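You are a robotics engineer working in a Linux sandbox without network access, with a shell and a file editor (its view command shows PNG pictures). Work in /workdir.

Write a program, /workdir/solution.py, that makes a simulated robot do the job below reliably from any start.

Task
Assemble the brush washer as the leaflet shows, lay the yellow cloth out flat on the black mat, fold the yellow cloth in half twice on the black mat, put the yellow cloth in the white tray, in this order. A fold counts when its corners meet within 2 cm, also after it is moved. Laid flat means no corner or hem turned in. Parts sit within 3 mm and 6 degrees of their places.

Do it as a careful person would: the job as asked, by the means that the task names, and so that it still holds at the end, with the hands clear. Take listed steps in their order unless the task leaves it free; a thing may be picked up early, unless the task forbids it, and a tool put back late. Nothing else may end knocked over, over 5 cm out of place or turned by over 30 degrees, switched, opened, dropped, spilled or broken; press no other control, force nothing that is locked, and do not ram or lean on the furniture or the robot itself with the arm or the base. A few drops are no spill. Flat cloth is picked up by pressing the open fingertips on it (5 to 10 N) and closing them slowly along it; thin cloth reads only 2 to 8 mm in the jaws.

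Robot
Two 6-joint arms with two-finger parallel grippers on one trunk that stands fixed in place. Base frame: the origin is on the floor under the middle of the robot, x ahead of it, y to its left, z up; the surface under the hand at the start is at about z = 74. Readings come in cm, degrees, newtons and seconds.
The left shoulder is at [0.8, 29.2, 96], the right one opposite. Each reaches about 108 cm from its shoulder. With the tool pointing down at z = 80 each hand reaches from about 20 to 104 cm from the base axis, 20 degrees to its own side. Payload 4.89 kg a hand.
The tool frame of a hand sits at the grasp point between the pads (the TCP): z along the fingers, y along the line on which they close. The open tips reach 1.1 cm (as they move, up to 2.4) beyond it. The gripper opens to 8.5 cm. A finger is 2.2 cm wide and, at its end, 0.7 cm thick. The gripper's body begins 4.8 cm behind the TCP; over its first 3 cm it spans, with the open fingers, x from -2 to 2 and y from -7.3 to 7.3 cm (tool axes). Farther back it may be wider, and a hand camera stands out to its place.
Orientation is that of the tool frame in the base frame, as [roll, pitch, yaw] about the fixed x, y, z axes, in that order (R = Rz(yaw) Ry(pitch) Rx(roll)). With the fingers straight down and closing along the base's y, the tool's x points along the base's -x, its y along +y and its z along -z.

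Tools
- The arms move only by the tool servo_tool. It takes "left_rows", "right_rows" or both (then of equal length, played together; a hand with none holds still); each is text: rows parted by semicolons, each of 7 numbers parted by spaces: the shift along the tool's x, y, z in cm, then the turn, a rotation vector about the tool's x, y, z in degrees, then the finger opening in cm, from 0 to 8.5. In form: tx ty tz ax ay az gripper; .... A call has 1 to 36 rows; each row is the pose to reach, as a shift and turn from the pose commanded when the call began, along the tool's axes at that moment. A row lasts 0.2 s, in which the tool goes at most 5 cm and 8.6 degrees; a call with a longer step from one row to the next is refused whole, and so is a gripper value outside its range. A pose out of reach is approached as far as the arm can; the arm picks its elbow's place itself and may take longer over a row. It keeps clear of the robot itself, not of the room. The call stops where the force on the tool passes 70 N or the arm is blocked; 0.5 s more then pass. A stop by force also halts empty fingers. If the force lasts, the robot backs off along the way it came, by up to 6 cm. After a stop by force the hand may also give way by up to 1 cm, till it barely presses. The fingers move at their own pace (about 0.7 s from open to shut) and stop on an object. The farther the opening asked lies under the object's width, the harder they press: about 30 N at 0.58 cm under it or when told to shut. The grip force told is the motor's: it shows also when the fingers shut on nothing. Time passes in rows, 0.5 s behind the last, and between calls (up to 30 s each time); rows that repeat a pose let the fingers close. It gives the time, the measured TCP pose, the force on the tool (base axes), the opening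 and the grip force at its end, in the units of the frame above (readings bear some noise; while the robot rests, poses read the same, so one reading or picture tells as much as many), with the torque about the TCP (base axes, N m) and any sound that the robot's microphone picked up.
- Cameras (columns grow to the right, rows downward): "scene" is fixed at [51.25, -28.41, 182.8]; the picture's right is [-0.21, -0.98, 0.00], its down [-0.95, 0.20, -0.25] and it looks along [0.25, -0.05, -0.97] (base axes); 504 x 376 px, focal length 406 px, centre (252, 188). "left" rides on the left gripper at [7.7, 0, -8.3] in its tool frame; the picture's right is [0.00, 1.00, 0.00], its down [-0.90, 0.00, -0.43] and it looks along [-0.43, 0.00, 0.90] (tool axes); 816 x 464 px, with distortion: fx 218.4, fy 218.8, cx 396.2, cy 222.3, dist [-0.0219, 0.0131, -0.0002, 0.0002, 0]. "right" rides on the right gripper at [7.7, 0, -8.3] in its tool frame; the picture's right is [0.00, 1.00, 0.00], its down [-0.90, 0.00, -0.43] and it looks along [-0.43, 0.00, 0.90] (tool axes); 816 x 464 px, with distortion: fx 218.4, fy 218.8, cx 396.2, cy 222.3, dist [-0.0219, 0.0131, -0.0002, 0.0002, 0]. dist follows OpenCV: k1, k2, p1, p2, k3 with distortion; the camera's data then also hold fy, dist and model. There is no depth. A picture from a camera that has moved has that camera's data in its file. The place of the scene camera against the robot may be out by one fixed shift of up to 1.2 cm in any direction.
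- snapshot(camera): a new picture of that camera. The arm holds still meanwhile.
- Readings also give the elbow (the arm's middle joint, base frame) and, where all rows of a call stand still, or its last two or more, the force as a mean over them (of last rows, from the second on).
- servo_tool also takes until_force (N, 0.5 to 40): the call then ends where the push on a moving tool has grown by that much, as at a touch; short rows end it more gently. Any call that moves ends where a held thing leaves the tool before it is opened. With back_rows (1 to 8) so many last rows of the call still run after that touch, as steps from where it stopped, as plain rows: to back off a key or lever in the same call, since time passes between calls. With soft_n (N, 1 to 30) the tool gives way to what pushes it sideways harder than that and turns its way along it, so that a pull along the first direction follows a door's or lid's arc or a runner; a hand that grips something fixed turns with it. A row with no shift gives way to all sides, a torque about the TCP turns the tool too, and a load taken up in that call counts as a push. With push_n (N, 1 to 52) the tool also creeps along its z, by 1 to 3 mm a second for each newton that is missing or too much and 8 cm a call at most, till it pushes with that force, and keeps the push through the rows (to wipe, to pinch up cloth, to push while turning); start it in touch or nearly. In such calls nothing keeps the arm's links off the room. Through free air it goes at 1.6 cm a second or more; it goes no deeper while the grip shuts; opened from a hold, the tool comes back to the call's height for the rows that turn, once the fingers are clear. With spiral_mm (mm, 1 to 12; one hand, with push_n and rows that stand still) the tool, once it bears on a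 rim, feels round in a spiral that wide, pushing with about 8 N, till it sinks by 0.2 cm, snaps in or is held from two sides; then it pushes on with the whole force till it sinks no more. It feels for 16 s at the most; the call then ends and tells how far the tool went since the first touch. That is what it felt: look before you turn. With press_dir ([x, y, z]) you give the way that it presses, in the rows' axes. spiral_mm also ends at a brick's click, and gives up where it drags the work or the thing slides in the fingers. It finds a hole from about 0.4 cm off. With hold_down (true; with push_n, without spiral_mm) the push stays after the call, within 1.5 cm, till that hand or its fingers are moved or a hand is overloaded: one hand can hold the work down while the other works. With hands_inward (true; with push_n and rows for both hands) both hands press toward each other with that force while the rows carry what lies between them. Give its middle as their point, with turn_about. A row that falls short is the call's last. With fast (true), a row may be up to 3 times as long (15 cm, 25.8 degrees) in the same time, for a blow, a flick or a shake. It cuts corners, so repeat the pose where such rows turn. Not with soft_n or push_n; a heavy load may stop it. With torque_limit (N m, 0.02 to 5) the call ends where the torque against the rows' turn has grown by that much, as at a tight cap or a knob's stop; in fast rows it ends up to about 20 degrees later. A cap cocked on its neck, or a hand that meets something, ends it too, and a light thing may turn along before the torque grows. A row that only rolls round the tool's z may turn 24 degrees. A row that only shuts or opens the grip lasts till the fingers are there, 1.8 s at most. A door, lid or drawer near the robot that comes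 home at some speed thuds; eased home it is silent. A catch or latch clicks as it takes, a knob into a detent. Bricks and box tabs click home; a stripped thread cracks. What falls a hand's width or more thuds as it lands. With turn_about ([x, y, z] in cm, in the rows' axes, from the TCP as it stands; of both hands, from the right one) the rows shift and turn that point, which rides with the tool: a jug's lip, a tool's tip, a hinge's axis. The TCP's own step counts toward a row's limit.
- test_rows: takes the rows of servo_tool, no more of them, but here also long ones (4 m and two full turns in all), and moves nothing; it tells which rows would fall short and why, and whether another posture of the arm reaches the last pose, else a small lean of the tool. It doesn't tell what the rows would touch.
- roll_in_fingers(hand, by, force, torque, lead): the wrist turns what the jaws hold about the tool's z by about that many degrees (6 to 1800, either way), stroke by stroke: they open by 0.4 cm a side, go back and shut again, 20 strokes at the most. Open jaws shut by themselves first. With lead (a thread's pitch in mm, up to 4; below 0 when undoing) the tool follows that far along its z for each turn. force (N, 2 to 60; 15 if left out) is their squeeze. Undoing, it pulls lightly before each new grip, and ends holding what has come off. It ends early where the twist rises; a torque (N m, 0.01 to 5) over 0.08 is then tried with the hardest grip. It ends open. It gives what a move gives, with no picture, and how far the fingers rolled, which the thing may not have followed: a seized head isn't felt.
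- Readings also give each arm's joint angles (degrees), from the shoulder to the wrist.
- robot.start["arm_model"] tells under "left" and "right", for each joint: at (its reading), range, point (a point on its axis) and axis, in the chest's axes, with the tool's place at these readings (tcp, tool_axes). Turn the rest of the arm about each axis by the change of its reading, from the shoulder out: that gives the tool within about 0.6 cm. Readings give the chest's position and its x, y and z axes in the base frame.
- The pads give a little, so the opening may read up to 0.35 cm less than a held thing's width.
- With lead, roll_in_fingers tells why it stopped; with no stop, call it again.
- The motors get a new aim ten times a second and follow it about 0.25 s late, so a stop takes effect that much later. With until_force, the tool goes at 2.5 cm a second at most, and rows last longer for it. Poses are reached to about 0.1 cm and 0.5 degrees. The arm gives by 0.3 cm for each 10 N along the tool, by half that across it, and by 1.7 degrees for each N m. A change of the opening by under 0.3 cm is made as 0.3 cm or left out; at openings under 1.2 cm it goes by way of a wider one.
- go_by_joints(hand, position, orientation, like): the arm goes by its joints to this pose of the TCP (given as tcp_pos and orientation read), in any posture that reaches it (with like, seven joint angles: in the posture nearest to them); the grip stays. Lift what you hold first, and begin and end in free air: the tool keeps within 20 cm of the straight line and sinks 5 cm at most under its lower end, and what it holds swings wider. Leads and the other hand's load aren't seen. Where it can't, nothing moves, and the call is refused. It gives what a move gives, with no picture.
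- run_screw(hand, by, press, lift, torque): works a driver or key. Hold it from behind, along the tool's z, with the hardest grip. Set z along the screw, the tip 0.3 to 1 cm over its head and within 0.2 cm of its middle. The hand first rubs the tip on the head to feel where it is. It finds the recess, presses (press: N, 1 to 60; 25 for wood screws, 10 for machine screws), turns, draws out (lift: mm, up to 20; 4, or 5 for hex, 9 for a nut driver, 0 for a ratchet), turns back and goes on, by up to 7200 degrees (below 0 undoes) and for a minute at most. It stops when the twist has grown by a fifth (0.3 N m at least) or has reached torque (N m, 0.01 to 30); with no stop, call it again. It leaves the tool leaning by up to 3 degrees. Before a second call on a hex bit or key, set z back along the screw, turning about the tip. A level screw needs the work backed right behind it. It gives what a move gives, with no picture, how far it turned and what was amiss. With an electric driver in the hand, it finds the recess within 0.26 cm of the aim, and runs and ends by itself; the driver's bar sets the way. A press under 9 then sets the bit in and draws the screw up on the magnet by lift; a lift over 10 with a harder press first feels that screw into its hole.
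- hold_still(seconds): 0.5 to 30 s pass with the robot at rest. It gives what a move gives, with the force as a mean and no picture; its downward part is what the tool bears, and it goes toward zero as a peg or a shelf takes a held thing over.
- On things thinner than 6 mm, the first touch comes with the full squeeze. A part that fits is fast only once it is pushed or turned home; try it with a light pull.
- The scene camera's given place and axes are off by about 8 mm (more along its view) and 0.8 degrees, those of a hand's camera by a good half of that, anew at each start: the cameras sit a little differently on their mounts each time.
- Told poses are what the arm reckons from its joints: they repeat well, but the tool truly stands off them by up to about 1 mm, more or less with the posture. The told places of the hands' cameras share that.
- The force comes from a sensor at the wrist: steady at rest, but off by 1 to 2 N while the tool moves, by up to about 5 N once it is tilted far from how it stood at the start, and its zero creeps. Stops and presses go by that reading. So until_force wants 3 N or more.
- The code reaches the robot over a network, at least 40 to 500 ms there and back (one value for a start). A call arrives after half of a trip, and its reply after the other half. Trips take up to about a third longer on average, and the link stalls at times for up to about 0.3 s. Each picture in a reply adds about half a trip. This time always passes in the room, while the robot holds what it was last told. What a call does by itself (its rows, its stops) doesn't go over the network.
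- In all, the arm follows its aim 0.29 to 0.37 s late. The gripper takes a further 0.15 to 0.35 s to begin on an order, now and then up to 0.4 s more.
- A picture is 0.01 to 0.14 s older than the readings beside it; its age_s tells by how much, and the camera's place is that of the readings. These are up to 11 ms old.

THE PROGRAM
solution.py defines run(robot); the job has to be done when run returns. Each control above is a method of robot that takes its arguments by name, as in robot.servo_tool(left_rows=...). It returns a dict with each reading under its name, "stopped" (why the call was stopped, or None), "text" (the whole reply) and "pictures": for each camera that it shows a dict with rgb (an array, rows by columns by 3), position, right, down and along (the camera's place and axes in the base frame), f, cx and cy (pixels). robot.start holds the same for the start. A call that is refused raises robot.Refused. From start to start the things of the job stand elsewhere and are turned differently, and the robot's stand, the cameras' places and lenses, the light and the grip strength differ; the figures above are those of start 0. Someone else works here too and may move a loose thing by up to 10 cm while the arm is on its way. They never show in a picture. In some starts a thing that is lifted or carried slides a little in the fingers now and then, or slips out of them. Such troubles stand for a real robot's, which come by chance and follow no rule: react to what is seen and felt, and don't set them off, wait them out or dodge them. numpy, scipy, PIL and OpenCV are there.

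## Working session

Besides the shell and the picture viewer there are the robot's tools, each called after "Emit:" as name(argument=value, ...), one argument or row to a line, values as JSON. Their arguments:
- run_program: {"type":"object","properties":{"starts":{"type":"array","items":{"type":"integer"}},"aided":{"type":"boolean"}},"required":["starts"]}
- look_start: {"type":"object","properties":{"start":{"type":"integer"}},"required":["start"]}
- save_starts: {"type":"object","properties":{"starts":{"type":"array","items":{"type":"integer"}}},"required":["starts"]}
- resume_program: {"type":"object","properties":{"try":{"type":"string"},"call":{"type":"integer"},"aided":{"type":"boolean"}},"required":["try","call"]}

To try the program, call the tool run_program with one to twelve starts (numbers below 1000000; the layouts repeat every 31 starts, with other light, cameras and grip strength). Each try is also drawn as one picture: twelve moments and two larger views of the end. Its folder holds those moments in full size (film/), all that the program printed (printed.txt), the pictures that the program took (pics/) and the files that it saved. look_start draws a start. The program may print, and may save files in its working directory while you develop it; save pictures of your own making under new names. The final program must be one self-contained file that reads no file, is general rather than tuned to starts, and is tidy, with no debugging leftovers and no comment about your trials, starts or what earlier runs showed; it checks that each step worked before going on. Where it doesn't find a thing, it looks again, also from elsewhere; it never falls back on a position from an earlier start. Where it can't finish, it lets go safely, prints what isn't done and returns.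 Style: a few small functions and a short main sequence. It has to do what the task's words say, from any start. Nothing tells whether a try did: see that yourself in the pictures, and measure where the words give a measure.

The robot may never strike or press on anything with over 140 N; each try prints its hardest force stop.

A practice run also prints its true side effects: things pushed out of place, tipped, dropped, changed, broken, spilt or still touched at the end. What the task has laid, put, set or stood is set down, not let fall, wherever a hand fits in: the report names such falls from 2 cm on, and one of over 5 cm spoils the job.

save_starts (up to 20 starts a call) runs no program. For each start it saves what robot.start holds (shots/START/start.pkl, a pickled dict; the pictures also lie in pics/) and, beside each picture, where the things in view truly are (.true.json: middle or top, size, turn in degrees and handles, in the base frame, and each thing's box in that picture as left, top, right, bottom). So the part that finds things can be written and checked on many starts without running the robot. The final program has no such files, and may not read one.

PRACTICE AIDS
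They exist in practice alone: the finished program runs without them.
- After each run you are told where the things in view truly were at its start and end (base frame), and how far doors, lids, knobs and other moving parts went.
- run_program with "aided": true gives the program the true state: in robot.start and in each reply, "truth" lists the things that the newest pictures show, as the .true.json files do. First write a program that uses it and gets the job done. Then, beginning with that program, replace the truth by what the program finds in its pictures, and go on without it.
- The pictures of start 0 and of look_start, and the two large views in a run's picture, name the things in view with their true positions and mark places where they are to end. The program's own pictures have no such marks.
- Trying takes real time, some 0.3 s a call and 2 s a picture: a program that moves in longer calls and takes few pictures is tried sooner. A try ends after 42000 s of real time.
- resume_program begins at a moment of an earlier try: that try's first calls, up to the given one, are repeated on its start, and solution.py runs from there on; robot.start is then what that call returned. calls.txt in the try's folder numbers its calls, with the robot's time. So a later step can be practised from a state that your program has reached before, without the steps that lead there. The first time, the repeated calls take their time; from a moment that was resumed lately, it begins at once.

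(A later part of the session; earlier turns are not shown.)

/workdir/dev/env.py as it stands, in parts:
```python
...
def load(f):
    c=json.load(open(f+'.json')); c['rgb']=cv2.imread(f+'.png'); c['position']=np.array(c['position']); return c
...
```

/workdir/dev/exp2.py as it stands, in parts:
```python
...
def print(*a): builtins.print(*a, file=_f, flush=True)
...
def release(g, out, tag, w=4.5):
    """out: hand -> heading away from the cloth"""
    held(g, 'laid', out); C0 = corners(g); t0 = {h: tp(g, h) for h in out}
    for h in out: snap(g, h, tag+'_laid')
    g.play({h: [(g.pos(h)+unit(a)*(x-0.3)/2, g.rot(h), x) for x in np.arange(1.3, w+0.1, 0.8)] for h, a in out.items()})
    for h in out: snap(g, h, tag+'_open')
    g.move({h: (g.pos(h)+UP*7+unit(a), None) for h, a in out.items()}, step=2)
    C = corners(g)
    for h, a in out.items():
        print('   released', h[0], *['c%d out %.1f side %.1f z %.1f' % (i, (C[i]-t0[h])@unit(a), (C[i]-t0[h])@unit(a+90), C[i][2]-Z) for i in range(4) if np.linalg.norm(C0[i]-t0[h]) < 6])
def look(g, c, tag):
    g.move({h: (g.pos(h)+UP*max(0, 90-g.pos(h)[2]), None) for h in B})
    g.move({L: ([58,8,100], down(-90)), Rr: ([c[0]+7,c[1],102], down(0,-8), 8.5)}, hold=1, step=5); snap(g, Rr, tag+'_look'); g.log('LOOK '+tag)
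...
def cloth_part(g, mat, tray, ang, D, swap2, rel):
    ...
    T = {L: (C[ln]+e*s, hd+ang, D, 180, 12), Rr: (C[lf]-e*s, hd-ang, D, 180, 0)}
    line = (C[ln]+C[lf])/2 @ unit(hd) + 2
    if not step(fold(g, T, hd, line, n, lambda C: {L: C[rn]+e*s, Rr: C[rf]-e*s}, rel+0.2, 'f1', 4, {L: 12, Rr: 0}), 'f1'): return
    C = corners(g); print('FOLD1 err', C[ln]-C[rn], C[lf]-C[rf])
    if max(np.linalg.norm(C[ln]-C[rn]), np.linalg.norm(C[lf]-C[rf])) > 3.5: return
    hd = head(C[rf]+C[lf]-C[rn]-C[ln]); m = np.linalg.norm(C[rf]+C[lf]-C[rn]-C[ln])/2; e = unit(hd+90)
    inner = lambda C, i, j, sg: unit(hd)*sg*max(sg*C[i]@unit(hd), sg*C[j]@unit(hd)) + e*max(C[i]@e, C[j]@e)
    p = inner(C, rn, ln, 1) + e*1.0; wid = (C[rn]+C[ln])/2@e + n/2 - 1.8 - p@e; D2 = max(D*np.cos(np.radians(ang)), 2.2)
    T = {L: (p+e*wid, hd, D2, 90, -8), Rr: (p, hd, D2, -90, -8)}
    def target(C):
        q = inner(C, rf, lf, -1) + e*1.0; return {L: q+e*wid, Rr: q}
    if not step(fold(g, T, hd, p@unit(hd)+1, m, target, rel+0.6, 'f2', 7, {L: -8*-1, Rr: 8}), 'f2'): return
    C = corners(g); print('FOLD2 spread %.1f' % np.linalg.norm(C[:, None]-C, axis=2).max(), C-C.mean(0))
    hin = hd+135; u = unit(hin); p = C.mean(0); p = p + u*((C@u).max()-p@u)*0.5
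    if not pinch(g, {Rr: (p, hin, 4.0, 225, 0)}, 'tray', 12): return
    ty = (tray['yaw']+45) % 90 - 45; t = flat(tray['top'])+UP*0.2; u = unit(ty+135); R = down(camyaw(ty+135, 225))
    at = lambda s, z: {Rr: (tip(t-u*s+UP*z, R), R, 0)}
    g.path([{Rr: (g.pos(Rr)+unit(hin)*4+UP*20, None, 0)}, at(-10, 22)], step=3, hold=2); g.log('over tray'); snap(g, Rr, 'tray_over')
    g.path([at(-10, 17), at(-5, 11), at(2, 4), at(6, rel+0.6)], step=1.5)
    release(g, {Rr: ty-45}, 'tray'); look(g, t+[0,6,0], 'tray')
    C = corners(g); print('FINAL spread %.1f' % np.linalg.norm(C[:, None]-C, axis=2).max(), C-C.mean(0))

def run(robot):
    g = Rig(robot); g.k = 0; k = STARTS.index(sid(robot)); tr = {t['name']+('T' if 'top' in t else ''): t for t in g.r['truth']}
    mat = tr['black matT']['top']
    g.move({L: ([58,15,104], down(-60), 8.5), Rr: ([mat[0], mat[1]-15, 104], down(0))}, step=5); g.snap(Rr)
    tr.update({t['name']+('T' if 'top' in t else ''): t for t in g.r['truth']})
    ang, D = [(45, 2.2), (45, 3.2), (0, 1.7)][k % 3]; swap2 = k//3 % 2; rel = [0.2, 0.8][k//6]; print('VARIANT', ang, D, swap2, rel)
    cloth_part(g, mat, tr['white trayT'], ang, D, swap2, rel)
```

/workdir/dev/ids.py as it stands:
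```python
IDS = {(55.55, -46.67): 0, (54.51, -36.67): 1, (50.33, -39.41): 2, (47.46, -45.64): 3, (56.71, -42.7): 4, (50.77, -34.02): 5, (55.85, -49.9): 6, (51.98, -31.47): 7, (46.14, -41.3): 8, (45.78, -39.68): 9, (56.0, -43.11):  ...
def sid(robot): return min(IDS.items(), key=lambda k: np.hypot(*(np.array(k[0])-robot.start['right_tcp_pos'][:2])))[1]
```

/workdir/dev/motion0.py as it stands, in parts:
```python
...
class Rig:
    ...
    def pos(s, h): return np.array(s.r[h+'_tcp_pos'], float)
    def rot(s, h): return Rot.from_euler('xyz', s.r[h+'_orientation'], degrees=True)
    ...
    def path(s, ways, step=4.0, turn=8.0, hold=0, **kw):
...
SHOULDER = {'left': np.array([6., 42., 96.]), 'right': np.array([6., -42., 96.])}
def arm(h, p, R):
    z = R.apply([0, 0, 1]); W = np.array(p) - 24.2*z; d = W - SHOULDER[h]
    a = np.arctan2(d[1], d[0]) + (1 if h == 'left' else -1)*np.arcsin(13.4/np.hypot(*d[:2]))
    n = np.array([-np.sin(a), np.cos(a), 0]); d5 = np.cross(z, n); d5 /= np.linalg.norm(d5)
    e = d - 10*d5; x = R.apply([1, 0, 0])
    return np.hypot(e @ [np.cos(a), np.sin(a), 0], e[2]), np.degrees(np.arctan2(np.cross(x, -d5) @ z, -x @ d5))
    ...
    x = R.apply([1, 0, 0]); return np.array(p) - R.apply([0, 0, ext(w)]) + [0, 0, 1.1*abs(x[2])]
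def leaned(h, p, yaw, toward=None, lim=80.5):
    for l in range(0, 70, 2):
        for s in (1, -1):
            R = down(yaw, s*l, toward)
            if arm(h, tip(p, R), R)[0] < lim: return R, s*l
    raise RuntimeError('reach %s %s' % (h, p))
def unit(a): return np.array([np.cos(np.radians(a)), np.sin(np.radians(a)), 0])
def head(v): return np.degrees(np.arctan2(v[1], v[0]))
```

```bash
cd /workdir && sed -i 's/(p+e\*wid, hd, D2, 90, -8), Rr: (p, hd, D2, -90, -8)/(p+e*wid, hd, D2, 90, 8), Rr: (p, hd, D2, -90, 8)/; s/{L: -8\*-1, Rr: 8}/{L: 8, Rr: 8}/' dev/exp2.py && echo "STARTS=[2,4,13,21,9,17,27,3,18,19,23,11]" >> dev/exp2.py && cat dev/motion0.py dev/ids.py dev/exp2.py > solution.py && cat > dev/mock.py <<'E'
# kinematic stand-in to catch typos, reach and roll limits
import sys,os,pickle,copy,numpy as np
from scipy.spatial.transform import Rotation as Rot
sys.path.insert(0,'/workdir'); os.makedirs('/tmp/mock',exist_ok=True)
st=pickle.load(open('/workdir/shots/%s/start.pkl'%sys.argv[1],'rb')); os.chdir('/tmp/mock')
import solution as S
class Refused(Exception): pass
class M:
    Refused=Refused
    def __init__(s):
        s.start=st; s.p={h:np.array(st[h+'_tcp_pos']) for h in('left','right')}; s.R={h:Rot.from_euler('xyz',st[h+'_orientation'],degrees=True) for h in s.p}; s.w={h:8.5 for h in s.p}; s.t=0; s.looks=0; s.roll={}
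        st['truth']=s.truth()
    def truth(s):
        C=[[[80,-31,74.3],[83,-37,74.3],[67.6,-40,74.3],[69,-22,74.5]],[[89,-15,74.3],[89,-44,74.3],[61,-44,74.3],[61,-15,74.3]],[[89,-28,74.3],[89,-28,74.3],[61,-28,74.3],[61,-28,74.3]],[[75,-28,74.3]]*4]
        k=getattr(S,'MOCK',lambda s:0 if s.looks<3 else 1 if s.looks<5 else 2 if s.looks<6 else 3)(s)
        c=np.array(C[k],float)
        if k==2: c[[0,3],1]+=0.1
        return [dict(name='black mat',top=[78.8,-32.7,74.2]),dict(name='white tray',top=[79,-70,74.4],yaw=-80),dict(name='yellow cloth',own_corners=c.tolist(),lies_open=.95,top_z=75)]
    def rep(s):
        r=dict(time_s=s.t,stopped=None,text='',truth=s.truth())
        for h in s.p: r.update({h+'_tcp_pos':s.p[h].tolist(),h+'_orientation':s.R[h].as_euler('xyz',degrees=True).tolist(),h+'_grip_width':max(s.w[h],0.3),h+'_ft_force':[0,0,0]})
        return r
    def servo_tool(s,**kw):
        for h in s.p:
            if h+'_rows' not in kw: continue
            A=np.array([[float(x) for x in r.split()] for r in kw[h+'_rows'].split(';')]); assert len(A)<=36
            p0,R0=s.p[h],s.R[h]; bad=set()
            for a in A:
                p=p0+R0.apply(a[:3]); R=R0*Rot.from_rotvec(a[3:6],degrees=True); k=3 if kw.get('fast') else 1
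                assert np.linalg.norm(p-s.p[h])<=5.001*k and (s.R[h].inv()*R).magnitude()<=np.radians(8.6*k) and 0<=a[6]<=8.5,(h,a)
                e,ro=S.arm(h,p,R)
                if e>81.3: bad.add('stretch')
                if abs(ro)>172 or abs(ro-s.roll.get(h,ro))>90: bad.add('roll')
                s.p[h],s.R[h],s.w[h],s.roll[h]=p,R,a[6],ro
            if bad: print('!!',h,bad,s.p[h].round(1),'t',round(s.t))
        s.t+=0.2*len(A)+0.8; return s.rep()
    def snapshot(s,camera):
        if camera=='right' and s.p['right'][2]>101.5 and s.w['right']>8: s.looks+=1
        return dict(pictures={camera:st['pictures'][camera]},truth=s.truth())
m=M(); S.run(m); print('time',m.t)
E
for k in 2 4 13 21 19 23; do echo == $k; python3 dev/mock.py $k 2>&1 | tail -8; done; cut -c1-150 /tmp/mock/log.txt | grep -E "pinch |LOOK"
```

```text
== 2
!! left {'stretch'} [ 58.   8. 100.] t 38
!! left {'stretch'} [ 59.6 -43.9  90. ] t 94
!! left {'stretch'} [ 88.3 -14.8  77.5] t 115
!! left {'stretch'} [ 89.3 -14.8  84.5] t 117
!! left {'stretch'} [ 89.3 -14.8  90. ] t 118
!! left {'stretch'} [ 58.   8. 100.] t 119
!! right {'stretch'} [ 86. -64. 102.] t 146
time 148.00000000000003
== 4
!! left {'stretch'} [ 58.   8. 100.] t 38
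!! left {'stretch'} [ 60.3 -43.2  90. ] t 95
!! left {'stretch'} [ 88.2 -14.8  77.5] t 116
!! left {'stretch'} [ 89.2 -14.8  84.5] t 118
!! left {'stretch'} [ 89.2 -14.8  90. ] t 119
!! left {'stretch'} [ 58.   8. 100.] t 120
!! right {'stretch'} [ 86. -64. 102.] t 147
time 149.00000000000003
== 13
    def pose(Q, t): return {h: reach(h, Q[h], yaw[h]-2*ang[h]*t, lean[h]) for h in B}
                               ~~~~~^^^^^^^^^^^^^^^^^^^^^^^^^^^^^^^^^^^^^
  File "/workdir/solution.py", line 133, in reach
    R, l = leaned(h, p, yaw, -35 if h == L else 0) if abs(wrap(yaw+90)) < 30 or h == Rr else leaned(h, p, yaw)
                                                                                             ~~~~~~^^^^^^^^^^^
  File "/workdir/solution.py", line 75, in leaned
    raise RuntimeError('reach %s %s' % (h, p))
RuntimeError: reach left [ 62.   -41.66  76.52]
== 21
!! left {'stretch'} [ 89.3 -13.4  90. ] t 69
!! left {'stretch'} [ 59.6 -43.9  90. ] t 93
!! left {'stretch'} [ 88.3 -14.8  77.5] t 114
!! left {'stretch'} [ 89.3 -14.8  84.5] t 116
!! left {'stretch'} [ 89.3 -14.8  90. ] t 118
!! left {'stretch'} [ 58.   8. 100.] t 119
!! right {'stretch'} [ 86. -64. 102.] t 145
time 147.4
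== 19
!! left {'stretch'} [ 89.3 -13.4  90. ] t 69
!! left {'stretch'} [ 59.6 -43.9  90. ] t 93
!! left {'stretch'} [ 88.3 -14.8  78.1] t 114
!! left {'stretch'} [ 89.3 -14.8  85.1] t 116
!! left {'stretch'} [ 89.3 -14.8  90. ] t 118
!! left {'stretch'} [ 58.   8. 100.] t 119
!! right {'stretch'} [ 86. -64. 102.] t 145
time 147.4
== 23
!! left {'stretch'} [ 88.6 -13.4  90. ] t 69
!! left {'stretch'} [ 60.3 -43.2  90. ] t 94
!! left {'stretch'} [ 88.2 -14.8  78.1] t 115
!! left {'stretch'} [ 89.2 -14.8  85.1] t 117
!! left {'stretch'} [ 89.2 -14.8  90. ] t 118
!! left {'stretch'} [ 58.   8. 100.] t 120
!! right {'stretch'} [ 86. -64. 102.] t 146
time 148.2
#5 t=5 real=0 LOOK heap 
  pinch left [ 71.91 -23.23  74.2 ] -94 6
  pinch right [ 70.67 -39.24  74.2 ] 86 0
#25 t=41 real=0 LOOK r1 
  pinch left [ 63.26 -17.26  74.2 ] -135 0
  pinch right [ 63.26 -41.74  74.2 ] 135 0
#44 t=73 real=0 LOOK r2 
  pinch left [ 63.26 -17.26  74.2 ] 45 12
  pinch right [ 86.74 -17.26  74.2 ] -45 0
#63 t=99 real=0 LOOK f1 
  pinch left [ 63.26 -15.25  74.2 ] -90 8
  pinch right [ 63.26 -26.9   74.2 ] 90 8
#82 t=123 real=1 LOOK f2 
  pinch right [ 72.17 -25.17  74.2 ] 45 0
#97 t=148 real=1 LOOK tray 
```

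```bash
cd /workdir && python3 - <<'E'
s=open('dev/exp2.py').read()
s=s.replace("g.pos(h)+UP*7+unit(a), None","g.pos(h)+g.rot(h).apply([0,0,-7])+unit(a)*0.5, None")
s=s.replace("g.pos(h)+UP*max(0, 90-g.pos(h)[2]), None","g.pos(h)+UP*max(0, 90-g.pos(h)[2])+unit(head(SHOULDER[h]-g.pos(h)))*3, None")
s=s.replace("look(g, t+[0,6,0], 'tray')","look(g, t+[-6,6,0], 'tray')")
open('dev/exp2.py','w').write(s)
E
sed -i 's/lim=80.5/lim=80.0/' dev/motion0.py; cat dev/motion0.py dev/ids.py dev/exp2.py > solution.py; for k in 2 4 21; do echo == $k; python3 dev/mock.py $k 2>&1 | tail -8; done
```

```text
== 2
!! left {'stretch'} [ 87.7 -15.7  76.9] t 33
time 147.8
== 4
!! left {'stretch'} [ 87.7 -15.7  76.9] t 33
time 148.8
== 21
!! left {'stretch'} [ 87.7 -15.7  76.9] t 33
time 147.00000000000003
```

Emit:
run_program(
  starts=[2,4,13,21,9,17,27,3,18,19,23,11],
  aided=true,
)

```text
start 2: the program crashed; ended at 61 s after 35 calls; force stops 0; side effects: none; picture: runs/007_start2/film.png
truly, at the start (base frame, cm): brush washer base middle [77.4, -1.0, 75.1], turned 80.0 degrees; rinsing tank middle [97.3, 5.1, 76.2], turned -111.0 degrees; scrubbing plate middle [90.2, -3.6, 76.9], turned -139.0 degrees; notched brush rest middle [63.1, 2.0, 76.0], turned 159.0 degrees; yellow cloth middle [76.8, -36.0, 76.1], its own corners [[78.8, -34.5, 74.3], [85.7, -38.9, 74.3], [68.5, -42.4, 74.3], [68.2, -25.2, 74.4]], 28% lying open; black mat top [78.8, -32.7, 74.2], turned -90.0 degrees; white tray top [81.1, -69.1, 74.4], turned -96.0 degrees
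truly, at the end (base frame, cm): brush washer base middle [77.4, -1.0, 75.1], turned 80.0 degrees; rinsing tank middle [97.3, 5.1, 76.2], turned -111.0 degrees; scrubbing plate middle [90.2, -3.6, 76.9], turned -139.0 degrees; notched brush rest middle [63.1, 2.0, 76.0], turned 159.0 degrees; yellow cloth middle [77.3, -36.0, 76.1], its own corners [[78.8, -34.5, 74.3], [85.8, -38.7, 74.3], [73.9, -44.7, 75.6], [73.5, -24.8, 74.3]], 27% lying open; black mat top [78.8, -32.7, 74.2], turned -90.0 degrees; white tray top [81.1, -69.1, 74.4], turned -96.0 degrees; brush washer leaflet middle [113.3, -17.4, 87.3], turned -87.0 degrees
Traceback (most recent call last):
  File "solution.py", line 218, in run
    cloth_part(g, mat, tr['white trayT'], ang, D, swap2, rel)
    ~~~~~~~~~~^^^^^^^^^^^^^^^^^^^^^^^^^^^^^^^^^^^^^^^^^^^^^^^
  File "solution.py", line 185, in cloth_part
    step(spread(g, mat, grips(cl, cr, head(cl-cr)-90, ang, D), ang, D, swap2, rel, 'r2'), 'r2')
         ~~~~~~^^^^^^^^^^^^^^^^^^^^^^^^^^^^^^^^^^^^^^^^^^^^^^^^^^^^^^^^^^^^^^^^^^^^^^^^^
  File "solution.py", line 142, in spread
    if not pinch(g, T, tag): return False
           ~~~~~^^^^^^^^^^^
  File "solution.py", line 104, in pinch
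    R, l = leaned(h, p, yaw)
           ~~~~~~^^^^^^^^^^^
  File "solution.py", line 75, in leaned
    raise RuntimeError('reach %s %s' % (h, p))
RuntimeError: reach left [ 75.09 -26.32  74.2 ]

start 4: the program crashed; ended at 59 s after 35 calls; force stops 0; side effects: none; picture: runs/007_start4/film.png
truly, at the start (base frame, cm): brush washer base middle [95.9, -5.4, 75.1], turned 36.0 degrees; rinsing tank middle [74.0, -1.4, 76.2], turned 67.0 degrees; scrubbing plate middle [89.9, 7.4, 76.9], turned -108.0 degrees; notched brush rest middle [61.6, 4.5, 76.0], turned 134.0 degrees; yellow cloth middle [77.4, -35.5, 75.9], its own corners [[77.7, -32.4, 74.3], [82.9, -37.8, 74.3], [68.5, -41.6, 74.3], [68.2, -24.4, 74.4]], 31% lying open; black mat top [78.8, -32.7, 74.2], turned -90.0 degrees; white tray top [81.1, -68.4, 74.4], turned -83.0 degrees; sepia wash bottle cap middle [76.2, 82.3, 82.2], turned -89.0 degrees; grey paint bottle cap middle [74.1, 85.5, 84.5], turned -84.0 degrees; sepia wash bottle middle [76.2, 82.3, 79.4], turned -89.0 degrees; thin dark resin sliver middle [65.3, 86.7, 76.1], turned -60.0 degrees; grey paint bottle middle [74.1, 85.5, 80.5], turned -84.0 degrees; green paintbrush middle [58.5, 89.8, 76.3], turned -62.0 degrees; black paint bottle cap middle [71.5, 91.9, 82.3], turned 94.0 degrees; black paint bottle middle [71.5, 91.9, 79.4], turned 94.0 degrees; yellow flat paintbrush middle [76.7, 87.1, 76.5], turned 156.0 degrees
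truly, at the end (base frame, cm): brush washer base middle [95.9, -5.4, 75.1], turned 36.0 degrees; rinsing tank middle [74.0, -1.4, 76.2], turned 67.0 degrees; scrubbing plate middle [89.9, 7.4, 76.9], turned -108.0 degrees; notched brush rest middle [61.6, 4.5, 76.0], turned 134.0 degrees; yellow cloth middle [77.8, -36.0, 75.8], its own corners [[77.9, -32.2, 74.3], [82.9, -37.8, 74.3], [70.0, -45.1, 74.8], [71.1, -23.3, 74.4]], 32% lying open; black mat top [78.8, -32.7, 74.2], turned -90.0 degrees; white tray top [81.1, -68.4, 74.4], turned -83.0 degrees; brush washer leaflet middle [114.6, -11.4, 87.3], turned -88.0 degrees
Traceback (most recent call last):
  File "solution.py", line 218, in run
    cloth_part(g, mat, tr['white trayT'], ang, D, swap2, rel)
    ~~~~~~~~~~^^^^^^^^^^^^^^^^^^^^^^^^^^^^^^^^^^^^^^^^^^^^^^^
  File "solution.py", line 185, in cloth_part
    step(spread(g, mat, grips(cl, cr, head(cl-cr)-90, ang, D), ang, D, swap2, rel, 'r2'), 'r2')
         ~~~~~~^^^^^^^^^^^^^^^^^^^^^^^^^^^^^^^^^^^^^^^^^^^^^^^^^^^^^^^^^^^^^^^^^^^^^^^^^
  File "solution.py", line 142, in spread
    if not pinch(g, T, tag): return False
           ~~~~~^^^^^^^^^^^
  File "solution.py", line 104, in pinch
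    R, l = leaned(h, p, yaw)
           ~~~~~~^^^^^^^^^^^
  File "solution.py", line 75, in leaned
    raise RuntimeError('reach %s %s' % (h, p))
RuntimeError: reach left [ 73.25 -25.67  74.2 ]

start 13: the program ran to its end; ended at 121 s after 74 calls; force stops 0; side effects: none; picture: runs/007_start13/film.png
truly, at the start (base frame, cm): brush washer base middle [71.6, 2.9, 75.1], turned 167.0 degrees; rinsing tank middle [95.8, 2.1, 76.2], turned -77.0 degrees; scrubbing plate middle [79.7, -6.2, 76.9], turned -69.0 degrees; notched brush rest middle [83.2, 1.7, 76.0], turned -48.0 degrees; yellow cloth middle [77.7, -30.5, 75.8], its own corners [[77.1, -28.9, 74.3], [84.1, -30.0, 74.3], [72.6, -41.5, 74.3], [65.3, -22.8, 74.3]], 33% lying open; black mat top [78.8, -32.7, 74.2], turned -90.0 degrees; white tray top [73.1, -67.8, 74.4], turned -82.0 degrees; white tray middle [73.1, -67.8, 75.0], turned -82.0 degrees
truly, at the end (base frame, cm): brush washer base middle [71.6, 2.9, 75.1], turned 167.0 degrees; rinsing tank middle [95.8, 2.1, 76.2], turned -77.0 degrees; scrubbing plate middle [79.7, -6.2, 76.9], turned -69.0 degrees; notched brush rest middle [83.2, 1.7, 76.0], turned -48.0 degrees; yellow cloth middle [76.1, -30.3, 74.4], its own corners [[62.0, -15.6, 74.3], [61.6, -44.5, 75.5], [90.2, -44.7, 75.5], [91.3, -16.0, 74.3]], 97% lying open; black mat top [78.8, -32.7, 74.2], turned -90.0 degrees; white tray top [73.1, -67.8, 74.4], turned -82.0 degrees; brush washer leaflet middle [114.0, -18.1, 87.3], turned -86.0 degrees

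start 21: the program ran to its end; ended at 168 s after 83 calls; force stops 0; side effects: none; picture: runs/007_start21/film.png
truly, at the start (base frame, cm): brush washer base middle [81.4, -2.9, 75.1], turned -48.0 degrees; rinsing tank middle [76.4, 10.6, 76.2], turned -136.0 degrees; scrubbing plate middle [96.4, 3.6, 76.9], turned 142.0 degrees; notched brush rest middle [67.8, 6.1, 76.0], turned 63.0 degrees; yellow cloth middle [80.6, -29.9, 75.9], its own corners [[80.0, -26.3, 74.3], [86.4, -29.6, 74.3], [75.0, -39.9, 74.3], [67.1, -23.5, 74.3]], 33% lying open; black mat top [78.8, -32.7, 74.2], turned -90.0 degrees; white tray top [79.6, -68.9, 74.4], turned -76.0 degrees; white tray middle [79.6, -68.9, 75.0], turned -76.0 degrees
truly, at the end (base frame, cm): brush washer base middle [81.4, -2.9, 75.1], turned -48.0 degrees; rinsing tank middle [76.4, 10.6, 76.2], turned -136.0 degrees; scrubbing plate middle [96.4, 3.6, 76.9], turned 142.0 degrees; notched brush rest middle [67.8, 6.1, 76.0], turned 63.0 degrees; yellow cloth middle [69.7, -44.9, 74.1], its own corners [[71.7, -26.1, 74.5], [90.0, -47.8, 74.3], [64.9, -61.7, 74.5], [55.8, -42.4, 66.4]], 86% lying open; black mat top [78.8, -32.7, 74.2], turned -90.0 degrees; white tray top [79.6, -68.9, 74.4], turned -76.0 degrees; brush washer leaflet middle [113.4, -12.4, 87.3], turned -85.0 degrees

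start 9: the program ran to its end; ended at 112 s after 72 calls; force stops 0; side effects: none; picture: runs/007_start9/film.png
truly, at the start (base frame, cm): brush washer base middle [77.4, -3.8, 75.1], turned -89.0 degrees; rinsing tank middle [91.3, 5.7, 76.2], turned -158.0 degrees; scrubbing plate middle [72.9, 11.0, 76.9], turned 62.0 degrees; notched brush rest middle [65.9, -4.3, 76.0], turned 7.0 degrees; yellow cloth middle [75.1, -29.2, 75.9], its own corners [[77.0, -26.8, 74.3], [80.6, -33.0, 74.3], [64.6, -32.3, 74.3], [66.7, -17.4, 74.5]], 26% lying open; black mat top [78.8, -32.7, 74.2], turned -90.0 degrees; white tray top [78.7, -66.9, 74.4], turned -91.0 degrees
truly, at the end (base frame, cm): brush washer base middle [77.4, -3.8, 75.1], turned -89.0 degrees; rinsing tank middle [91.3, 5.7, 76.2], turned -158.0 degrees; scrubbing plate middle [72.9, 11.0, 76.9], turned 62.0 degrees; notched brush rest middle [65.9, -4.3, 76.0], turned 7.0 degrees; yellow cloth middle [76.0, -27.2, 74.6], its own corners [[89.3, -33.6, 74.9], [90.1, -34.8, 74.4], [62.0, -34.5, 74.3], [62.7, -33.6, 75.9]], 49% lying open; black mat top [78.8, -32.7, 74.2], turned -90.0 degrees; white tray top [78.7, -66.9, 74.4], turned -91.0 degrees; brush washer leaflet middle [111.3, -18.1, 87.3], turned -89.0 degrees

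start 17: the program ran to its end; ended at 132 s after 73 calls; force stops 0; side effects: none; picture: runs/007_start17/film.png
truly, at the start (base frame, cm): brush washer base middle [77.7, -3.8, 75.1], turned -87.0 degrees; rinsing tank middle [89.8, -2.6, 76.2], turned -85.0 degrees; scrubbing plate middle [72.8, 8.2, 76.9], turned 179.0 degrees; notched brush rest middle [91.9, 11.5, 76.0], turned -137.0 degrees; yellow cloth middle [83.2, -34.5, 75.8], its own corners [[83.7, -32.1, 74.3], [88.2, -37.1, 74.3], [75.8, -43.5, 74.3], [73.1, -24.1, 74.3]], 29% lying open; black mat top [78.8, -32.7, 74.2], turned -90.0 degrees; white tray top [70.8, -70.3, 74.4], turned -83.0 degrees; white tray middle [70.8, -70.3, 75.0], turned -83.0 degrees
truly, at the end (base frame, cm): brush washer base middle [77.7, -3.8, 75.1], turned -87.0 degrees; rinsing tank middle [89.8, -2.6, 76.2], turned -85.0 degrees; scrubbing plate middle [72.8, 8.2, 76.9], turned 179.0 degrees; notched brush rest middle [91.9, 11.5, 76.0], turned -137.0 degrees; yellow cloth middle [73.3, -30.4, 74.3], its own corners [[87.2, -15.4, 74.5], [88.7, -39.2, 74.6], [59.3, -40.1, 74.3], [57.7, -16.9, 74.5]], 90% lying open; black mat top [78.8, -32.7, 74.2], turned -90.0 degrees; white tray top [70.8, -70.3, 74.4], turned -83.0 degrees; brush washer leaflet middle [113.2, -24.2, 87.3], turned -92.0 degrees

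start 27: the program crashed; ended at 59 s after 35 calls; force stops 0; side effects: none; picture: runs/007_start27/film.png
truly, at the start (base frame, cm): brush washer base middle [76.8, -4.4, 75.1], turned -87.0 degrees; rinsing tank middle [86.1, 11.3, 76.2], turned 82.0 degrees; scrubbing plate middle [68.0, -4.2, 76.9], turned -58.0 degrees; notched brush rest middle [87.5, -2.8, 76.0], turned -26.0 degrees; yellow cloth middle [76.8, -29.0, 75.7], its own corners [[79.0, -26.6, 74.5], [82.0, -33.7, 74.3], [65.8, -34.6, 74.5], [70.4, -15.7, 74.3]], 33% lying open; black mat top [78.8, -32.7, 74.2], turned -90.0 degrees; white tray top [82.9, -68.5, 74.4], turned -87.0 degrees
truly, at the end (base frame, cm): brush washer base middle [76.8, -4.4, 75.1], turned -87.0 degrees; rinsing tank middle [86.1, 11.3, 76.2], turned 82.0 degrees; scrubbing plate middle [68.0, -4.2, 76.9], turned -58.0 degrees; notched brush rest middle [87.5, -2.8, 76.0], turned -26.0 degrees; yellow cloth middle [77.6, -29.4, 75.8], its own corners [[79.0, -26.6, 74.6], [82.0, -33.7, 74.3], [76.1, -36.0, 75.5], [78.0, -17.5, 74.3]], 28% lying open; black mat top [78.8, -32.7, 74.2], turned -90.0 degrees; white tray top [82.9, -68.5, 74.4], turned -87.0 degrees; brush washer leaflet middle [112.0, -10.9, 87.3], turned -92.0 degrees
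Traceback (most recent call last):
  File "solution.py", line 218, in run
    cloth_part(g, mat, tr['white trayT'], ang, D, swap2, rel)
    ~~~~~~~~~~^^^^^^^^^^^^^^^^^^^^^^^^^^^^^^^^^^^^^^^^^^^^^^^
  File "solution.py", line 185, in cloth_part
    step(spread(g, mat, grips(cl, cr, head(cl-cr)-90, ang, D), ang, D, swap2, rel, 'r2'), 'r2')
         ~~~~~~^^^^^^^^^^^^^^^^^^^^^^^^^^^^^^^^^^^^^^^^^^^^^^^^^^^^^^^^^^^^^^^^^^^^^^^^^
  File "solution.py", line 142, in spread
    if not pinch(g, T, tag): return False
           ~~~~~^^^^^^^^^^^
  File "solution.py", line 104, in pinch
    R, l = leaned(h, p, yaw)
           ~~~~~~^^^^^^^^^^^
  File "solution.py", line 75, in leaned
    raise RuntimeError('reach %s %s' % (h, p))
RuntimeError: reach left [ 79.39 -19.21  74.2 ]

start 3: the program crashed; ended at 53 s after 35 calls; force stops 0; side effects: none; picture: runs/007_start3/film.png
truly, at the start (base frame, cm): brush washer base middle [79.3, -4.2, 75.1], turned 172.0 degrees; rinsing tank middle [77.7, 6.8, 76.2], turned 46.0 degrees; scrubbing plate middle [96.3, -2.1, 76.9], turned -111.0 degrees; notched brush rest middle [63.7, -6.1, 76.0], turned 18.0 degrees; yellow cloth middle [75.8, -39.8, 75.8], its own corners [[77.2, -36.4, 74.3], [82.3, -41.8, 74.3], [69.0, -48.9, 74.3], [64.2, -30.6, 74.3]], 29% lying open; black mat top [78.8, -32.7, 74.2], turned -90.0 degrees; white tray top [77.0, -70.5, 74.4], turned -90.0 degrees
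truly, at the end (base frame, cm): brush washer base middle [79.3, -4.2, 75.1], turned 172.0 degrees; rinsing tank middle [77.7, 6.8, 76.2], turned 46.0 degrees; scrubbing plate middle [96.3, -2.1, 76.9], turned -111.0 degrees; notched brush rest middle [63.7, -6.1, 76.0], turned 18.0 degrees; yellow cloth middle [76.2, -39.7, 75.8], its own corners [[77.2, -36.5, 74.3], [82.3, -41.8, 74.3], [75.3, -46.4, 74.3], [71.8, -28.8, 74.3]], 28% lying open; black mat top [78.8, -32.7, 74.2], turned -90.0 degrees; white tray top [77.0, -70.5, 74.4], turned -90.0 degrees; brush washer leaflet middle [113.8, -8.1, 87.3], turned -86.0 degrees
Traceback (most recent call last):
  File "solution.py", line 218, in run
    cloth_part(g, mat, tr['white trayT'], ang, D, swap2, rel)
    ~~~~~~~~~~^^^^^^^^^^^^^^^^^^^^^^^^^^^^^^^^^^^^^^^^^^^^^^^
  File "solution.py", line 185, in cloth_part
    step(spread(g, mat, grips(cl, cr, head(cl-cr)-90, ang, D), ang, D, swap2, rel, 'r2'), 'r2')
         ~~~~~~^^^^^^^^^^^^^^^^^^^^^^^^^^^^^^^^^^^^^^^^^^^^^^^^^^^^^^^^^^^^^^^^^^^^^^^^^
  File "solution.py", line 142, in spread
    if not pinch(g, T, tag): return False
           ~~~~~^^^^^^^^^^^
  File "solution.py", line 104, in pinch
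    R, l = leaned(h, p, yaw)
           ~~~~~~^^^^^^^^^^^
  File "solution.py", line 75, in leaned
    raise RuntimeError('reach %s %s' % (h, p))
RuntimeError: reach left [ 74.46 -30.58  74.2 ]

start 18: the program crashed; ended at 49 s after 35 calls; force stops 0; side effects: none; picture: runs/007_start18/film.png
truly, at the start (base frame, cm): brush washer base middle [86.1, 6.9, 75.1], turned -153.0 degrees; rinsing tank middle [71.7, -4.5, 76.2], turned -163.0 degrees; scrubbing plate middle [87.7, -6.8, 76.9], turned -150.0 degrees; notched brush rest middle [81.2, -3.9, 76.0], turned 16.0 degrees; yellow cloth middle [75.2, -36.1, 76.0], its own corners [[77.8, -33.7, 74.3], [81.9, -40.2, 74.3], [66.1, -41.5, 74.3], [67.8, -24.1, 74.4]], 26% lying open; black mat top [78.8, -32.7, 74.2], turned -90.0 degrees; white tray top [81.7, -67.8, 74.4], turned -87.0 degrees
truly, at the end (base frame, cm): brush washer base middle [86.1, 6.9, 75.1], turned -153.0 degrees; rinsing tank middle [71.7, -4.5, 76.2], turned -163.0 degrees; scrubbing plate middle [87.7, -6.8, 76.9], turned -150.0 degrees; notched brush rest middle [81.2, -3.9, 76.0], turned 16.0 degrees; yellow cloth middle [75.6, -36.5, 75.9], its own corners [[77.8, -34.0, 74.3], [81.8, -40.2, 74.3], [69.4, -44.5, 75.3], [75.2, -26.3, 74.3]], 26% lying open; black mat top [78.8, -32.7, 74.2], turned -90.0 degrees; white tray top [81.7, -67.8, 74.4], turned -87.0 degrees; brush washer leaflet middle [111.9, -14.9, 87.3], turned -85.0 degrees
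Traceback (most recent call last):
  File "solution.py", line 218, in run
    cloth_part(g, mat, tr['white trayT'], ang, D, swap2, rel)
    ~~~~~~~~~~^^^^^^^^^^^^^^^^^^^^^^^^^^^^^^^^^^^^^^^^^^^^^^^
  File "solution.py", line 185, in cloth_part
    step(spread(g, mat, grips(cl, cr, head(cl-cr)-90, ang, D), ang, D, swap2, rel, 'r2'), 'r2')
         ~~~~~~^^^^^^^^^^^^^^^^^^^^^^^^^^^^^^^^^^^^^^^^^^^^^^^^^^^^^^^^^^^^^^^^^^^^^^^^^
  File "solution.py", line 142, in spread
    if not pinch(g, T, tag): return False
           ~~~~~^^^^^^^^^^^
  File "solution.py", line 104, in pinch
    R, l = leaned(h, p, yaw)
           ~~~~~~^^^^^^^^^^^
  File "solution.py", line 75, in leaned
    raise RuntimeError('reach %s %s' % (h, p))
RuntimeError: reach left [ 76.52 -27.77  74.2 ]

start 19: the program crashed; ended at 6 s after 5 calls; force stops 0; side effects: none; picture: runs/007_start19/film.png
truly, at the start (base frame, cm): brush washer base middle [82.2, 2.7, 75.1], turned -115.0 degrees; rinsing tank middle [66.6, -6.1, 76.2], turned -5.0 degrees; scrubbing plate middle [93.5, 2.3, 76.9], turned 64.0 degrees; notched brush rest middle [75.1, -8.2, 76.0], turned 20.0 degrees; yellow cloth middle [79.2, -40.5, 76.1], its own corners [[81.5, -37.3, 74.4], [83.9, -44.2, 74.3], [67.4, -44.1, 74.3], [73.5, -27.5, 74.3]], 31% lying open; black mat top [78.8, -37.7, 74.2], turned -90.0 degrees; white tray top [74.2, -72.8, 74.4], turned -89.0 degrees; white tray middle [74.2, -72.8, 75.0], turned -89.0 degrees
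truly, at the end (base frame, cm): brush washer base middle [82.2, 2.7, 75.1], turned -115.0 degrees; rinsing tank middle [66.6, -6.1, 76.2], turned -5.0 degrees; scrubbing plate middle [93.5, 2.3, 76.9], turned 64.0 degrees; notched brush rest middle [75.1, -8.2, 76.0], turned 20.0 degrees; yellow cloth middle [79.2, -40.5, 76.1], its own corners [[81.5, -37.3, 74.4], [83.9, -44.2, 74.3], [67.4, -44.1, 74.3], [73.5, -27.5, 74.3]], 31% lying open; black mat top [78.8, -37.7, 74.2], turned -90.0 degrees; white tray top [74.2, -72.8, 74.4], turned -89.0 degrees; brush washer leaflet middle [111.5, -22.1, 87.3], turned -83.0 degrees
Traceback (most recent call last):
  File "solution.py", line 218, in run
    cloth_part(g, mat, tr['white trayT'], ang, D, swap2, rel)
    ~~~~~~~~~~^^^^^^^^^^^^^^^^^^^^^^^^^^^^^^^^^^^^^^^^^^^^^^^
  File "solution.py", line 182, in cloth_part
    if step(spread(g, mat, grips(C[3], C[2], head(C[3]-C[2])-90, 0, 3.0), 0, 3.0, True, rel, 'r1'), 'r1'): break
            ~~~~~~^^^^^^^^^^^^^^^^^^^^^^^^^^^^^^^^^^^^^^^^^^^^^^^^^^^^^^^^^^^^^^^^^^^^^^^^^^^^^^^^
  File "solution.py", line 142, in spread
    if not pinch(g, T, tag): return False
           ~~~~~^^^^^^^^^^^
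  File "solution.py", line 104, in pinch
    R, l = leaned(h, p, yaw)
           ~~~~~~^^^^^^^^^^^
  File "solution.py", line 75, in leaned
    raise RuntimeError('reach %s %s' % (h, p))
RuntimeError: reach left [ 75.97 -29.47  74.2 ]

start 23: the program crashed; ended at 55 s after 35 calls; force stops 0; side effects: none; picture: runs/007_start23/film.png
truly, at the start (base frame, cm): brush washer base middle [77.3, -3.0, 75.1], turned 18.0 degrees; rinsing tank middle [78.6, 9.8, 76.2], turned 110.0 degrees; scrubbing plate middle [89.2, 8.3, 76.9], turned -94.0 degrees; notched brush rest middle [64.7, -6.9, 76.0], turned 98.0 degrees; yellow cloth middle [82.9, -27.7, 75.9], its own corners [[82.3, -25.3, 74.3], [88.4, -30.2, 74.3], [74.7, -35.3, 74.3], [71.7, -17.9, 74.4]], 34% lying open; black mat top [83.8, -32.7, 74.2], turned -90.0 degrees; white tray top [83.3, -69.1, 74.4], turned -75.0 degrees; white tray middle [83.3, -69.1, 75.0], turned -75.0 degrees
truly, at the end (base frame, cm): brush washer base middle [77.3, -3.0, 75.1], turned 18.0 degrees; rinsing tank middle [78.6, 9.8, 76.2], turned 110.0 degrees; scrubbing plate middle [89.2, 8.3, 76.9], turned -94.0 degrees; notched brush rest middle [64.7, -6.9, 76.0], turned 98.0 degrees; yellow cloth middle [83.3, -28.0, 75.9], its own corners [[82.3, -25.5, 74.3], [88.4, -30.2, 74.3], [75.6, -37.4, 74.3], [78.4, -16.6, 74.4]], 32% lying open; black mat top [83.8, -32.7, 74.2], turned -90.0 degrees; white tray top [83.3, -69.1, 74.4], turned -75.0 degrees; brush washer leaflet middle [115.9, -21.1, 87.3], turned -90.0 degrees
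Traceback (most recent call last):
  File "solution.py", line 218, in run
    cloth_part(g, mat, tr['white trayT'], ang, D, swap2, rel)
    ~~~~~~~~~~^^^^^^^^^^^^^^^^^^^^^^^^^^^^^^^^^^^^^^^^^^^^^^^
  File "solution.py", line 185, in cloth_part
    step(spread(g, mat, grips(cl, cr, head(cl-cr)-90, ang, D), ang, D, swap2, rel, 'r2'), 'r2')
         ~~~~~~^^^^^^^^^^^^^^^^^^^^^^^^^^^^^^^^^^^^^^^^^^^^^^^^^^^^^^^^^^^^^^^^^^^^^^^^^
  File "solution.py", line 142, in spread
    if not pinch(g, T, tag): return False
           ~~~~~^^^^^^^^^^^
  File "solution.py", line 104, in pinch
    R, l = leaned(h, p, yaw)
           ~~~~~~^^^^^^^^^^^
  File "solution.py", line 75, in leaned
    raise RuntimeError('reach %s %s' % (h, p))
RuntimeError: reach left [ 80.34 -19.14  74.2 ]

start 11: the program ran to its end; ended at 101 s after 53 calls; force stops 0; side effects: none; picture: runs/007_start11/film.png
truly, at the start (base frame, cm): brush washer base middle [71.7, 1.0, 75.1], turned -94.0 degrees; rinsing tank middle [91.3, 8.8, 76.2], turned 119.0 degrees; scrubbing plate middle [80.8, 10.0, 76.9], turned 174.0 degrees; notched brush rest middle [80.1, -5.9, 76.0], turned -148.0 degrees; yellow cloth middle [77.8, -28.5, 76.3], its own corners [[80.4, -24.8, 74.5], [82.6, -31.8, 74.3], [67.5, -32.2, 74.3], [71.9, -15.2, 74.3]], 32% lying open; black mat top [78.8, -32.7, 74.2], turned -90.0 degrees; white tray top [84.1, -69.5, 74.4], turned -81.0 degrees
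truly, at the end (base frame, cm): brush washer base middle [71.7, 1.0, 75.1], turned -94.0 degrees; rinsing tank middle [91.3, 8.8, 76.2], turned 119.0 degrees; scrubbing plate middle [80.8, 10.0, 76.9], turned 174.0 degrees; notched brush rest middle [80.1, -5.9, 76.0], turned -148.0 degrees; yellow cloth middle [75.5, -30.4, 74.4], its own corners [[91.2, -17.2, 75.5], [89.0, -45.0, 74.4], [60.2, -44.0, 74.3], [62.1, -14.9, 74.3]], 97% lying open; black mat top [78.8, -32.7, 74.2], turned -90.0 degrees; white tray top [84.1, -69.5, 74.4], turned -81.0 degrees; brush washer leaflet middle [113.2, -11.8, 87.3], turned -90.0 degrees
```

```bash
cd /workdir; for k in 2 27; do echo == $k; grep -v "^      \[" runs/007_start$k/log.txt | cut -c1-150 | head -30; done; sed -n 5,16p runs/007_start2/calls.txt | cut -c1-400
```

```text
== 2
VARIANT 45 2.2 0 0.2
#5 t=6 real=19 LOOK heap 
  pinch left [ 71.22 -26.15  74.2 ] -89 12
  pinch right [ 71.48 -41.35  74.2 ] 91 0
   pinched l w0.00 z74.46 c3[0.8 0.  0.1]
   pinched r w0.40 z74.46 c2[ 2.4  0.1 -0.4]
#9 t=16 real=92 up r1 
   up l w0.00 z76.70 c3[ 1.7 -0.9  1.9]
   up r w0.40 z76.72 c2[ 2.3  0.  -0.4]
MISS
#15 t=24 real=137 LOOK r1 
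  pinch left [ 73.42 -26.2   74.2 ] -94 18
  pinch right [ 72.26 -43.21  74.2 ] 86 0
   pinched l w0.00 z74.56 c3[ 0.6 -0.   0.1]
   pinched r w0.44 z74.37 c2[ 0.5  0.1 -0.7]
#19 t=35 real=210 up r1 
   up l w0.00 z76.81 c3[ 2.2 -1.6  1.7]
   up r w0.44 z76.54 c2[ 0.5  0.1 -0.8]
MISS
#25 t=42 real=263 LOOK r1 
  pinch left [ 74.84 -25.95  74.2 ] -93 22
  pinch right [ 73.95 -43.45  74.2 ] 87 0
   pinched l w0.00 z74.62 c3[ 0.6 -0.5  0.1]
   pinched r w0.40 z74.48 c2[ 0.5  0.1 -1.1]
#29 t=52 real=326 up r1 
   up l w0.00 z76.82 c3[ 2.  -1.8  1.6]
   up r w0.35 z76.68 c2[ 0.6  0.1 -1.1]
MISS
#35 t=60 real=365 LOOK r1 
== 27
VARIANT 45 2.2 0 0.8
#5 t=6 real=20 LOOK heap 
  pinch left [ 73.08 -17.38  74.2 ] -104 0
  pinch right [ 68.95 -34.34  74.2 ] 76 0
   pinched l w0.00 z74.38 c3[ 0.4 -0.   0.1]
   pinched r w0.29 z74.33 c2[ 0.8  0.  -1.1]
#9 t=16 real=89 up r1 
   up l w0.00 z76.50 c3[ 1.5 -0.6  2.2]
   up r w0.29 z76.52 c2[ 0.9  0.1 -1.1]
MISS
#15 t=24 real=131 LOOK r1 
  pinch left [ 75.55 -17.52  74.2 ] -105 4
  pinch right [ 70.96 -35.19  74.2 ] 75 0
   pinched l w0.00 z74.40 c3[ 1.  -0.   0.1]
   pinched r w0.29 z74.34 c2[ 0.5  0.  -1.2]
stopped stopped in row 2 (left hand): the held thing left the tool; the commanded pose is now the measured one
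#19 t=33 real=202 up r1 
   up l w0.00 z76.61 c3[1.6 0.  2.1]
   up r w0.29 z76.63 c2[ 0.5  0.1 -1.2]
MISS
#25 t=41 real=242 LOOK r1 
  pinch left [ 78.61 -17.83  74.2 ] -103 18
  pinch right [ 74.65 -35.67  74.2 ] 77 0
   pinched l w0.00 z74.59 c3[ 0.7 -0.1  0.2]
   pinched r w0.26 z74.40 c2[ 0.5  0.  -1.2]
#29 t=50 real=313 up r1 
   up l w0.00 z76.74 c3[ 1.4 -0.7  2.1]
   up r w0.26 z76.64 c2[ 0.5  0.  -1.3]
MISS
#35 t=58 real=357 LOOK r1 
5 6.5 s snapshot
6 10.4 s servo_tool
7 11.8 s servo_tool
8 14.6 s servo_tool
9 16.0 s servo_tool
10 16.3 s snapshot
11 16.8 s snapshot
12 19.0 s servo_tool
13 20.6 s servo_tool
14 24.2 s servo_tool
15 24.5 s snapshot
16 28.3 s servo_tool
```

```bash
cd /workdir && for k in 13 21 9 17 11; do echo == $k; grep -E "VARIANT|  up |released|MISS|FOLD|stopped|span|LOOK" -A0 runs/007_start$k/log.txt | grep -v "^--" | grep -v "force on the tool" | cut -c1-110 | tr '\n' ';' | sed 's/  */ /g; s/real=[0-9]*//g; s/LOOK \([a-z0-9]*\) ;/LOOK \1\n/g'; grep -A1 LOOK runs/007_start$k/log.txt | grep -o "open [0-9.]*" | tr '\n' ' '; echo; done
```

```text
== 13
VARIANT 0 1.7 0 0.2;#5 t=6  LOOK heap
stopped stopped in row 2 (left hand): the held thing left the tool; the commanded pose is now the measured one; up l w0.00 z76.55 c3[ 1.8 -0.8 2.2]; up r w0.85 z76.66 c2[ 1.9 1.2 -0.4];MISS;#15 t=23  LOOK r1
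 up l w0.28 z76.60 c3[ 0.2 -0.2 1.4]; up r w0.28 z76.56 c2[ 1. -0.1 0.3];#23 t=41  stretch span 27.4 ; released l c3 out -1.2 side -0.1 z 0.6; released r c2 out 3.2 side -1.2 z 1.6;#34 t=58  LOOK r1
stopped stopped in row 2 (left hand): the held thing left the tool; the commanded pose is now the measured one; up l w0.00 z76.52 c0[ 0.6 -1.8 2.1]; up r w0.12 z76.65 c1[ 0.9 -0.1 -1. ];MISS;#44 t=74  LOOK r2
stopped stopped in row 2 (left hand): the held thing left the tool; the commanded pose is now the measured one; up l w0.00 z76.62 c0[ 0.8 -1.8 2.2]; up r w0.15 z76.60 c1[ 1.6 -0.1 -1.7];MISS;#54 t=89  LOOK r2
stopped stopped in row 2 (left hand): the held thing left the tool; the commanded pose is now the measured one; up l w0.00 z76.62 c0[ 0.9 -1.7 2.2]; up r w0.15 z76.55 c1[ 0.9 -0. -1.5];MISS;#64 t=104  LOOK r2
stopped stopped in row 2 (left hand): the held thing left the tool; the commanded pose is now the measured one; up l w0.00 z76.79 c0[0.7 1.9 2.3]; up r w0.25 z76.50 c3[-0.4 -0. -1.1];MISS;#74 t=120  LOOK f1
open 0.33 open 0.33 open 0.88 open 0.88 open 0.89 open 0.9 open 0.97 
== 21
VARIANT 45 2.2 1 0.2;#5 t=8  LOOK heap
 up l w0.00 z76.45 c3[ 1.7 -0.5 2.1]; up r w0.23 z76.59 c2[3.6 1.3 1.8];MISS;#15 t=28  LOOK r1
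 up l w0.21 z76.46 c3[ 0.5 -0.5 1.2]; up r w0.21 z76.53 c2[ 1.7 1.2 -0.5];#23 t=49  stretch span 25.1 ; released l c3 out -1.6 side -0.3 z 0.5; released r c2 out 1.3 side -3.7 z 0.7;#34 t=68  LOOK r1
 up l w0.07 z76.49 c0[-0. -1.5 2.1]; up r w0.16 z76.54 c1[-0. 0. -1.8];#42 t=88  stretch span 30.5 ; released l; released r c1 out 2.3 side 0.7 z 0.1;#53 t=106  LOOK r2
 up l w0.00 z84.68; up r w0.00 z84.43;MISS;#63 t=128  LOOK r2
 up l w0.00 z84.62; up r w0.00 z84.26;MISS;#73 t=148  LOOK r2
 up l w0.00 z87.16; up r w0.00 z87.07;MISS;#83 t=167  LOOK f1
open 0.33 open 0.33 open 0.9 open 0.86 open 0.86 open 0.86 open 0.86 
== 9
VARIANT 45 3.2 1 0.2;#5 t=5  LOOK heap
 up l w0.40 z76.45 c3[ 0.3 0.1 -0.7]; up r w0.29 z76.62 c2[0.6 0.1 0. ];#13 t=19  stretch span 14.2 ; released l c3 out -0.1 side 0.5 z 1.0; released r c2 out 0.1 side -0.8 z 1.1;#24 t=36  LOOK r1
 up l w0.15 z76.55 c0[-0.2 0. -0.1]; up r w0.20 z76.64 c1[-0.9 0. -1.5];#32 t=56  stretch span 26.1 ; released l c0 out 1.8 side -0.7 z 0.3; released r c1 out 2.6 side 0.3 z 0.6;#43 t=71  LOOK r2
 up l w0.15 z76.66 c3[ 0.3 -0.1 -1.1]; up r w0.15 z76.46 c0[ 0.1 -0. -1.2]; released l c2 out 3.1 side -0.1 z 0.1 c3 out 1.7 side 0.2 z 1.2; released r c0 out 2.0 side -0.3 z 0.7 c1 out 3.6 side -0.5 z 0.2;#62 t=97  LOOK f1
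FOLD1 err [1.2 0.8 1.1] [-1. 1.2 0.5]; up l w0.00 z76.76; up r w0.24 z76.91 c3[ 0.9 0. -1.4] c2[2.1 0.1 0.1];MISS;#72 t=112  LOOK f2
open 0.26 open 0.57 open 1.0 open 0.52 open 0.49 
== 17
VARIANT 0 1.7 1 0.2;#5 t=8  LOOK heap
 up l w0.21 z76.76 c3[1.2 0.1 0. ]; up r w0.28 z76.58 c2[1.2 0.1 0.1];#13 t=29  stretch span 28.2 ; released l c3 out -1.7 side 0.2 z 0.4; released r c2 out 0.7 side -0.5 z 3.0;#24 t=49  LOOK r1
stopped stopped in row 2 (left hand): the held thing left the tool; the commanded pose is now the measured one; up l w0.00 z76.46 c0[ 0.3 -2. 1.9]; up r w0.23 z76.64 c1[ 0.6 0. -1.3];MISS;#34 t=67  LOOK r2
 up l w0.12 z76.38 c0[ 0.6 -0.8 0.4]; up r w0.21 z76.62 c1[ 1. -0. -1.4];#42 t=82  stretch span 22.0 ; released l c0 out 0.0 side 0.9 z 0.2; released r c1 out 1.5 side -1.1 z 0.4;#53 t=100  LOOK r2
stopped stopped in row 2 (right hand): the held thing left the tool; the commanded pose is now the measured on; up l w0.16 z76.40 c3[ 1. 0.1 -0.2]; up r w0.05 z76.75 c2[1.4 1.7 2.3];MISS;#63 t=116  LOOK r2
stopped stopped in row 2 (right hand): the held thing left the tool; the commanded pose is now the measured on; up l w0.16 z76.50 c3[ 1.1 -0. -0.4]; up r w0.00 z76.53 c0[-0.8 1.7 1.9];MISS;#73 t=132  LOOK f1
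open 0.29 open 0.81 open 0.82 open 0.91 open 0.9 open 0.9 
== 11
VARIANT 0 1.7 1 0.8;#5 t=6  LOOK heap
 up l w0.21 z76.43 c3[ 0.5 -0. 0. ]; up r w0.25 z76.75 c2[ 1.5 2. -0.7];#13 t=25  stretch span 21.3 ; released l c3 out 1.7 side 0.4 z 1.8; released r;#24 t=45  LOOK r1
 up l w0.21 z76.69 c0[0.6 0.1 0.1]; up r w0.11 z76.56 c1[ 0.6 -0. -0.8];#32 t=62  stretch span 27.4 ; released l c0 out 2.8 side -0.4 z 1.7; released r c1 out 1.4 side -1.3 z 0.2;#43 t=82  LOOK r2
 up l w0.00 z76.76 c3[1. 1.4 2.2]; up r w0.15 z76.72 c0[-1.8 -0. -0.4];MISS;#53 t=100  LOOK f1
open 0.32 open 0.95 open 0.97 open 0.97 
```

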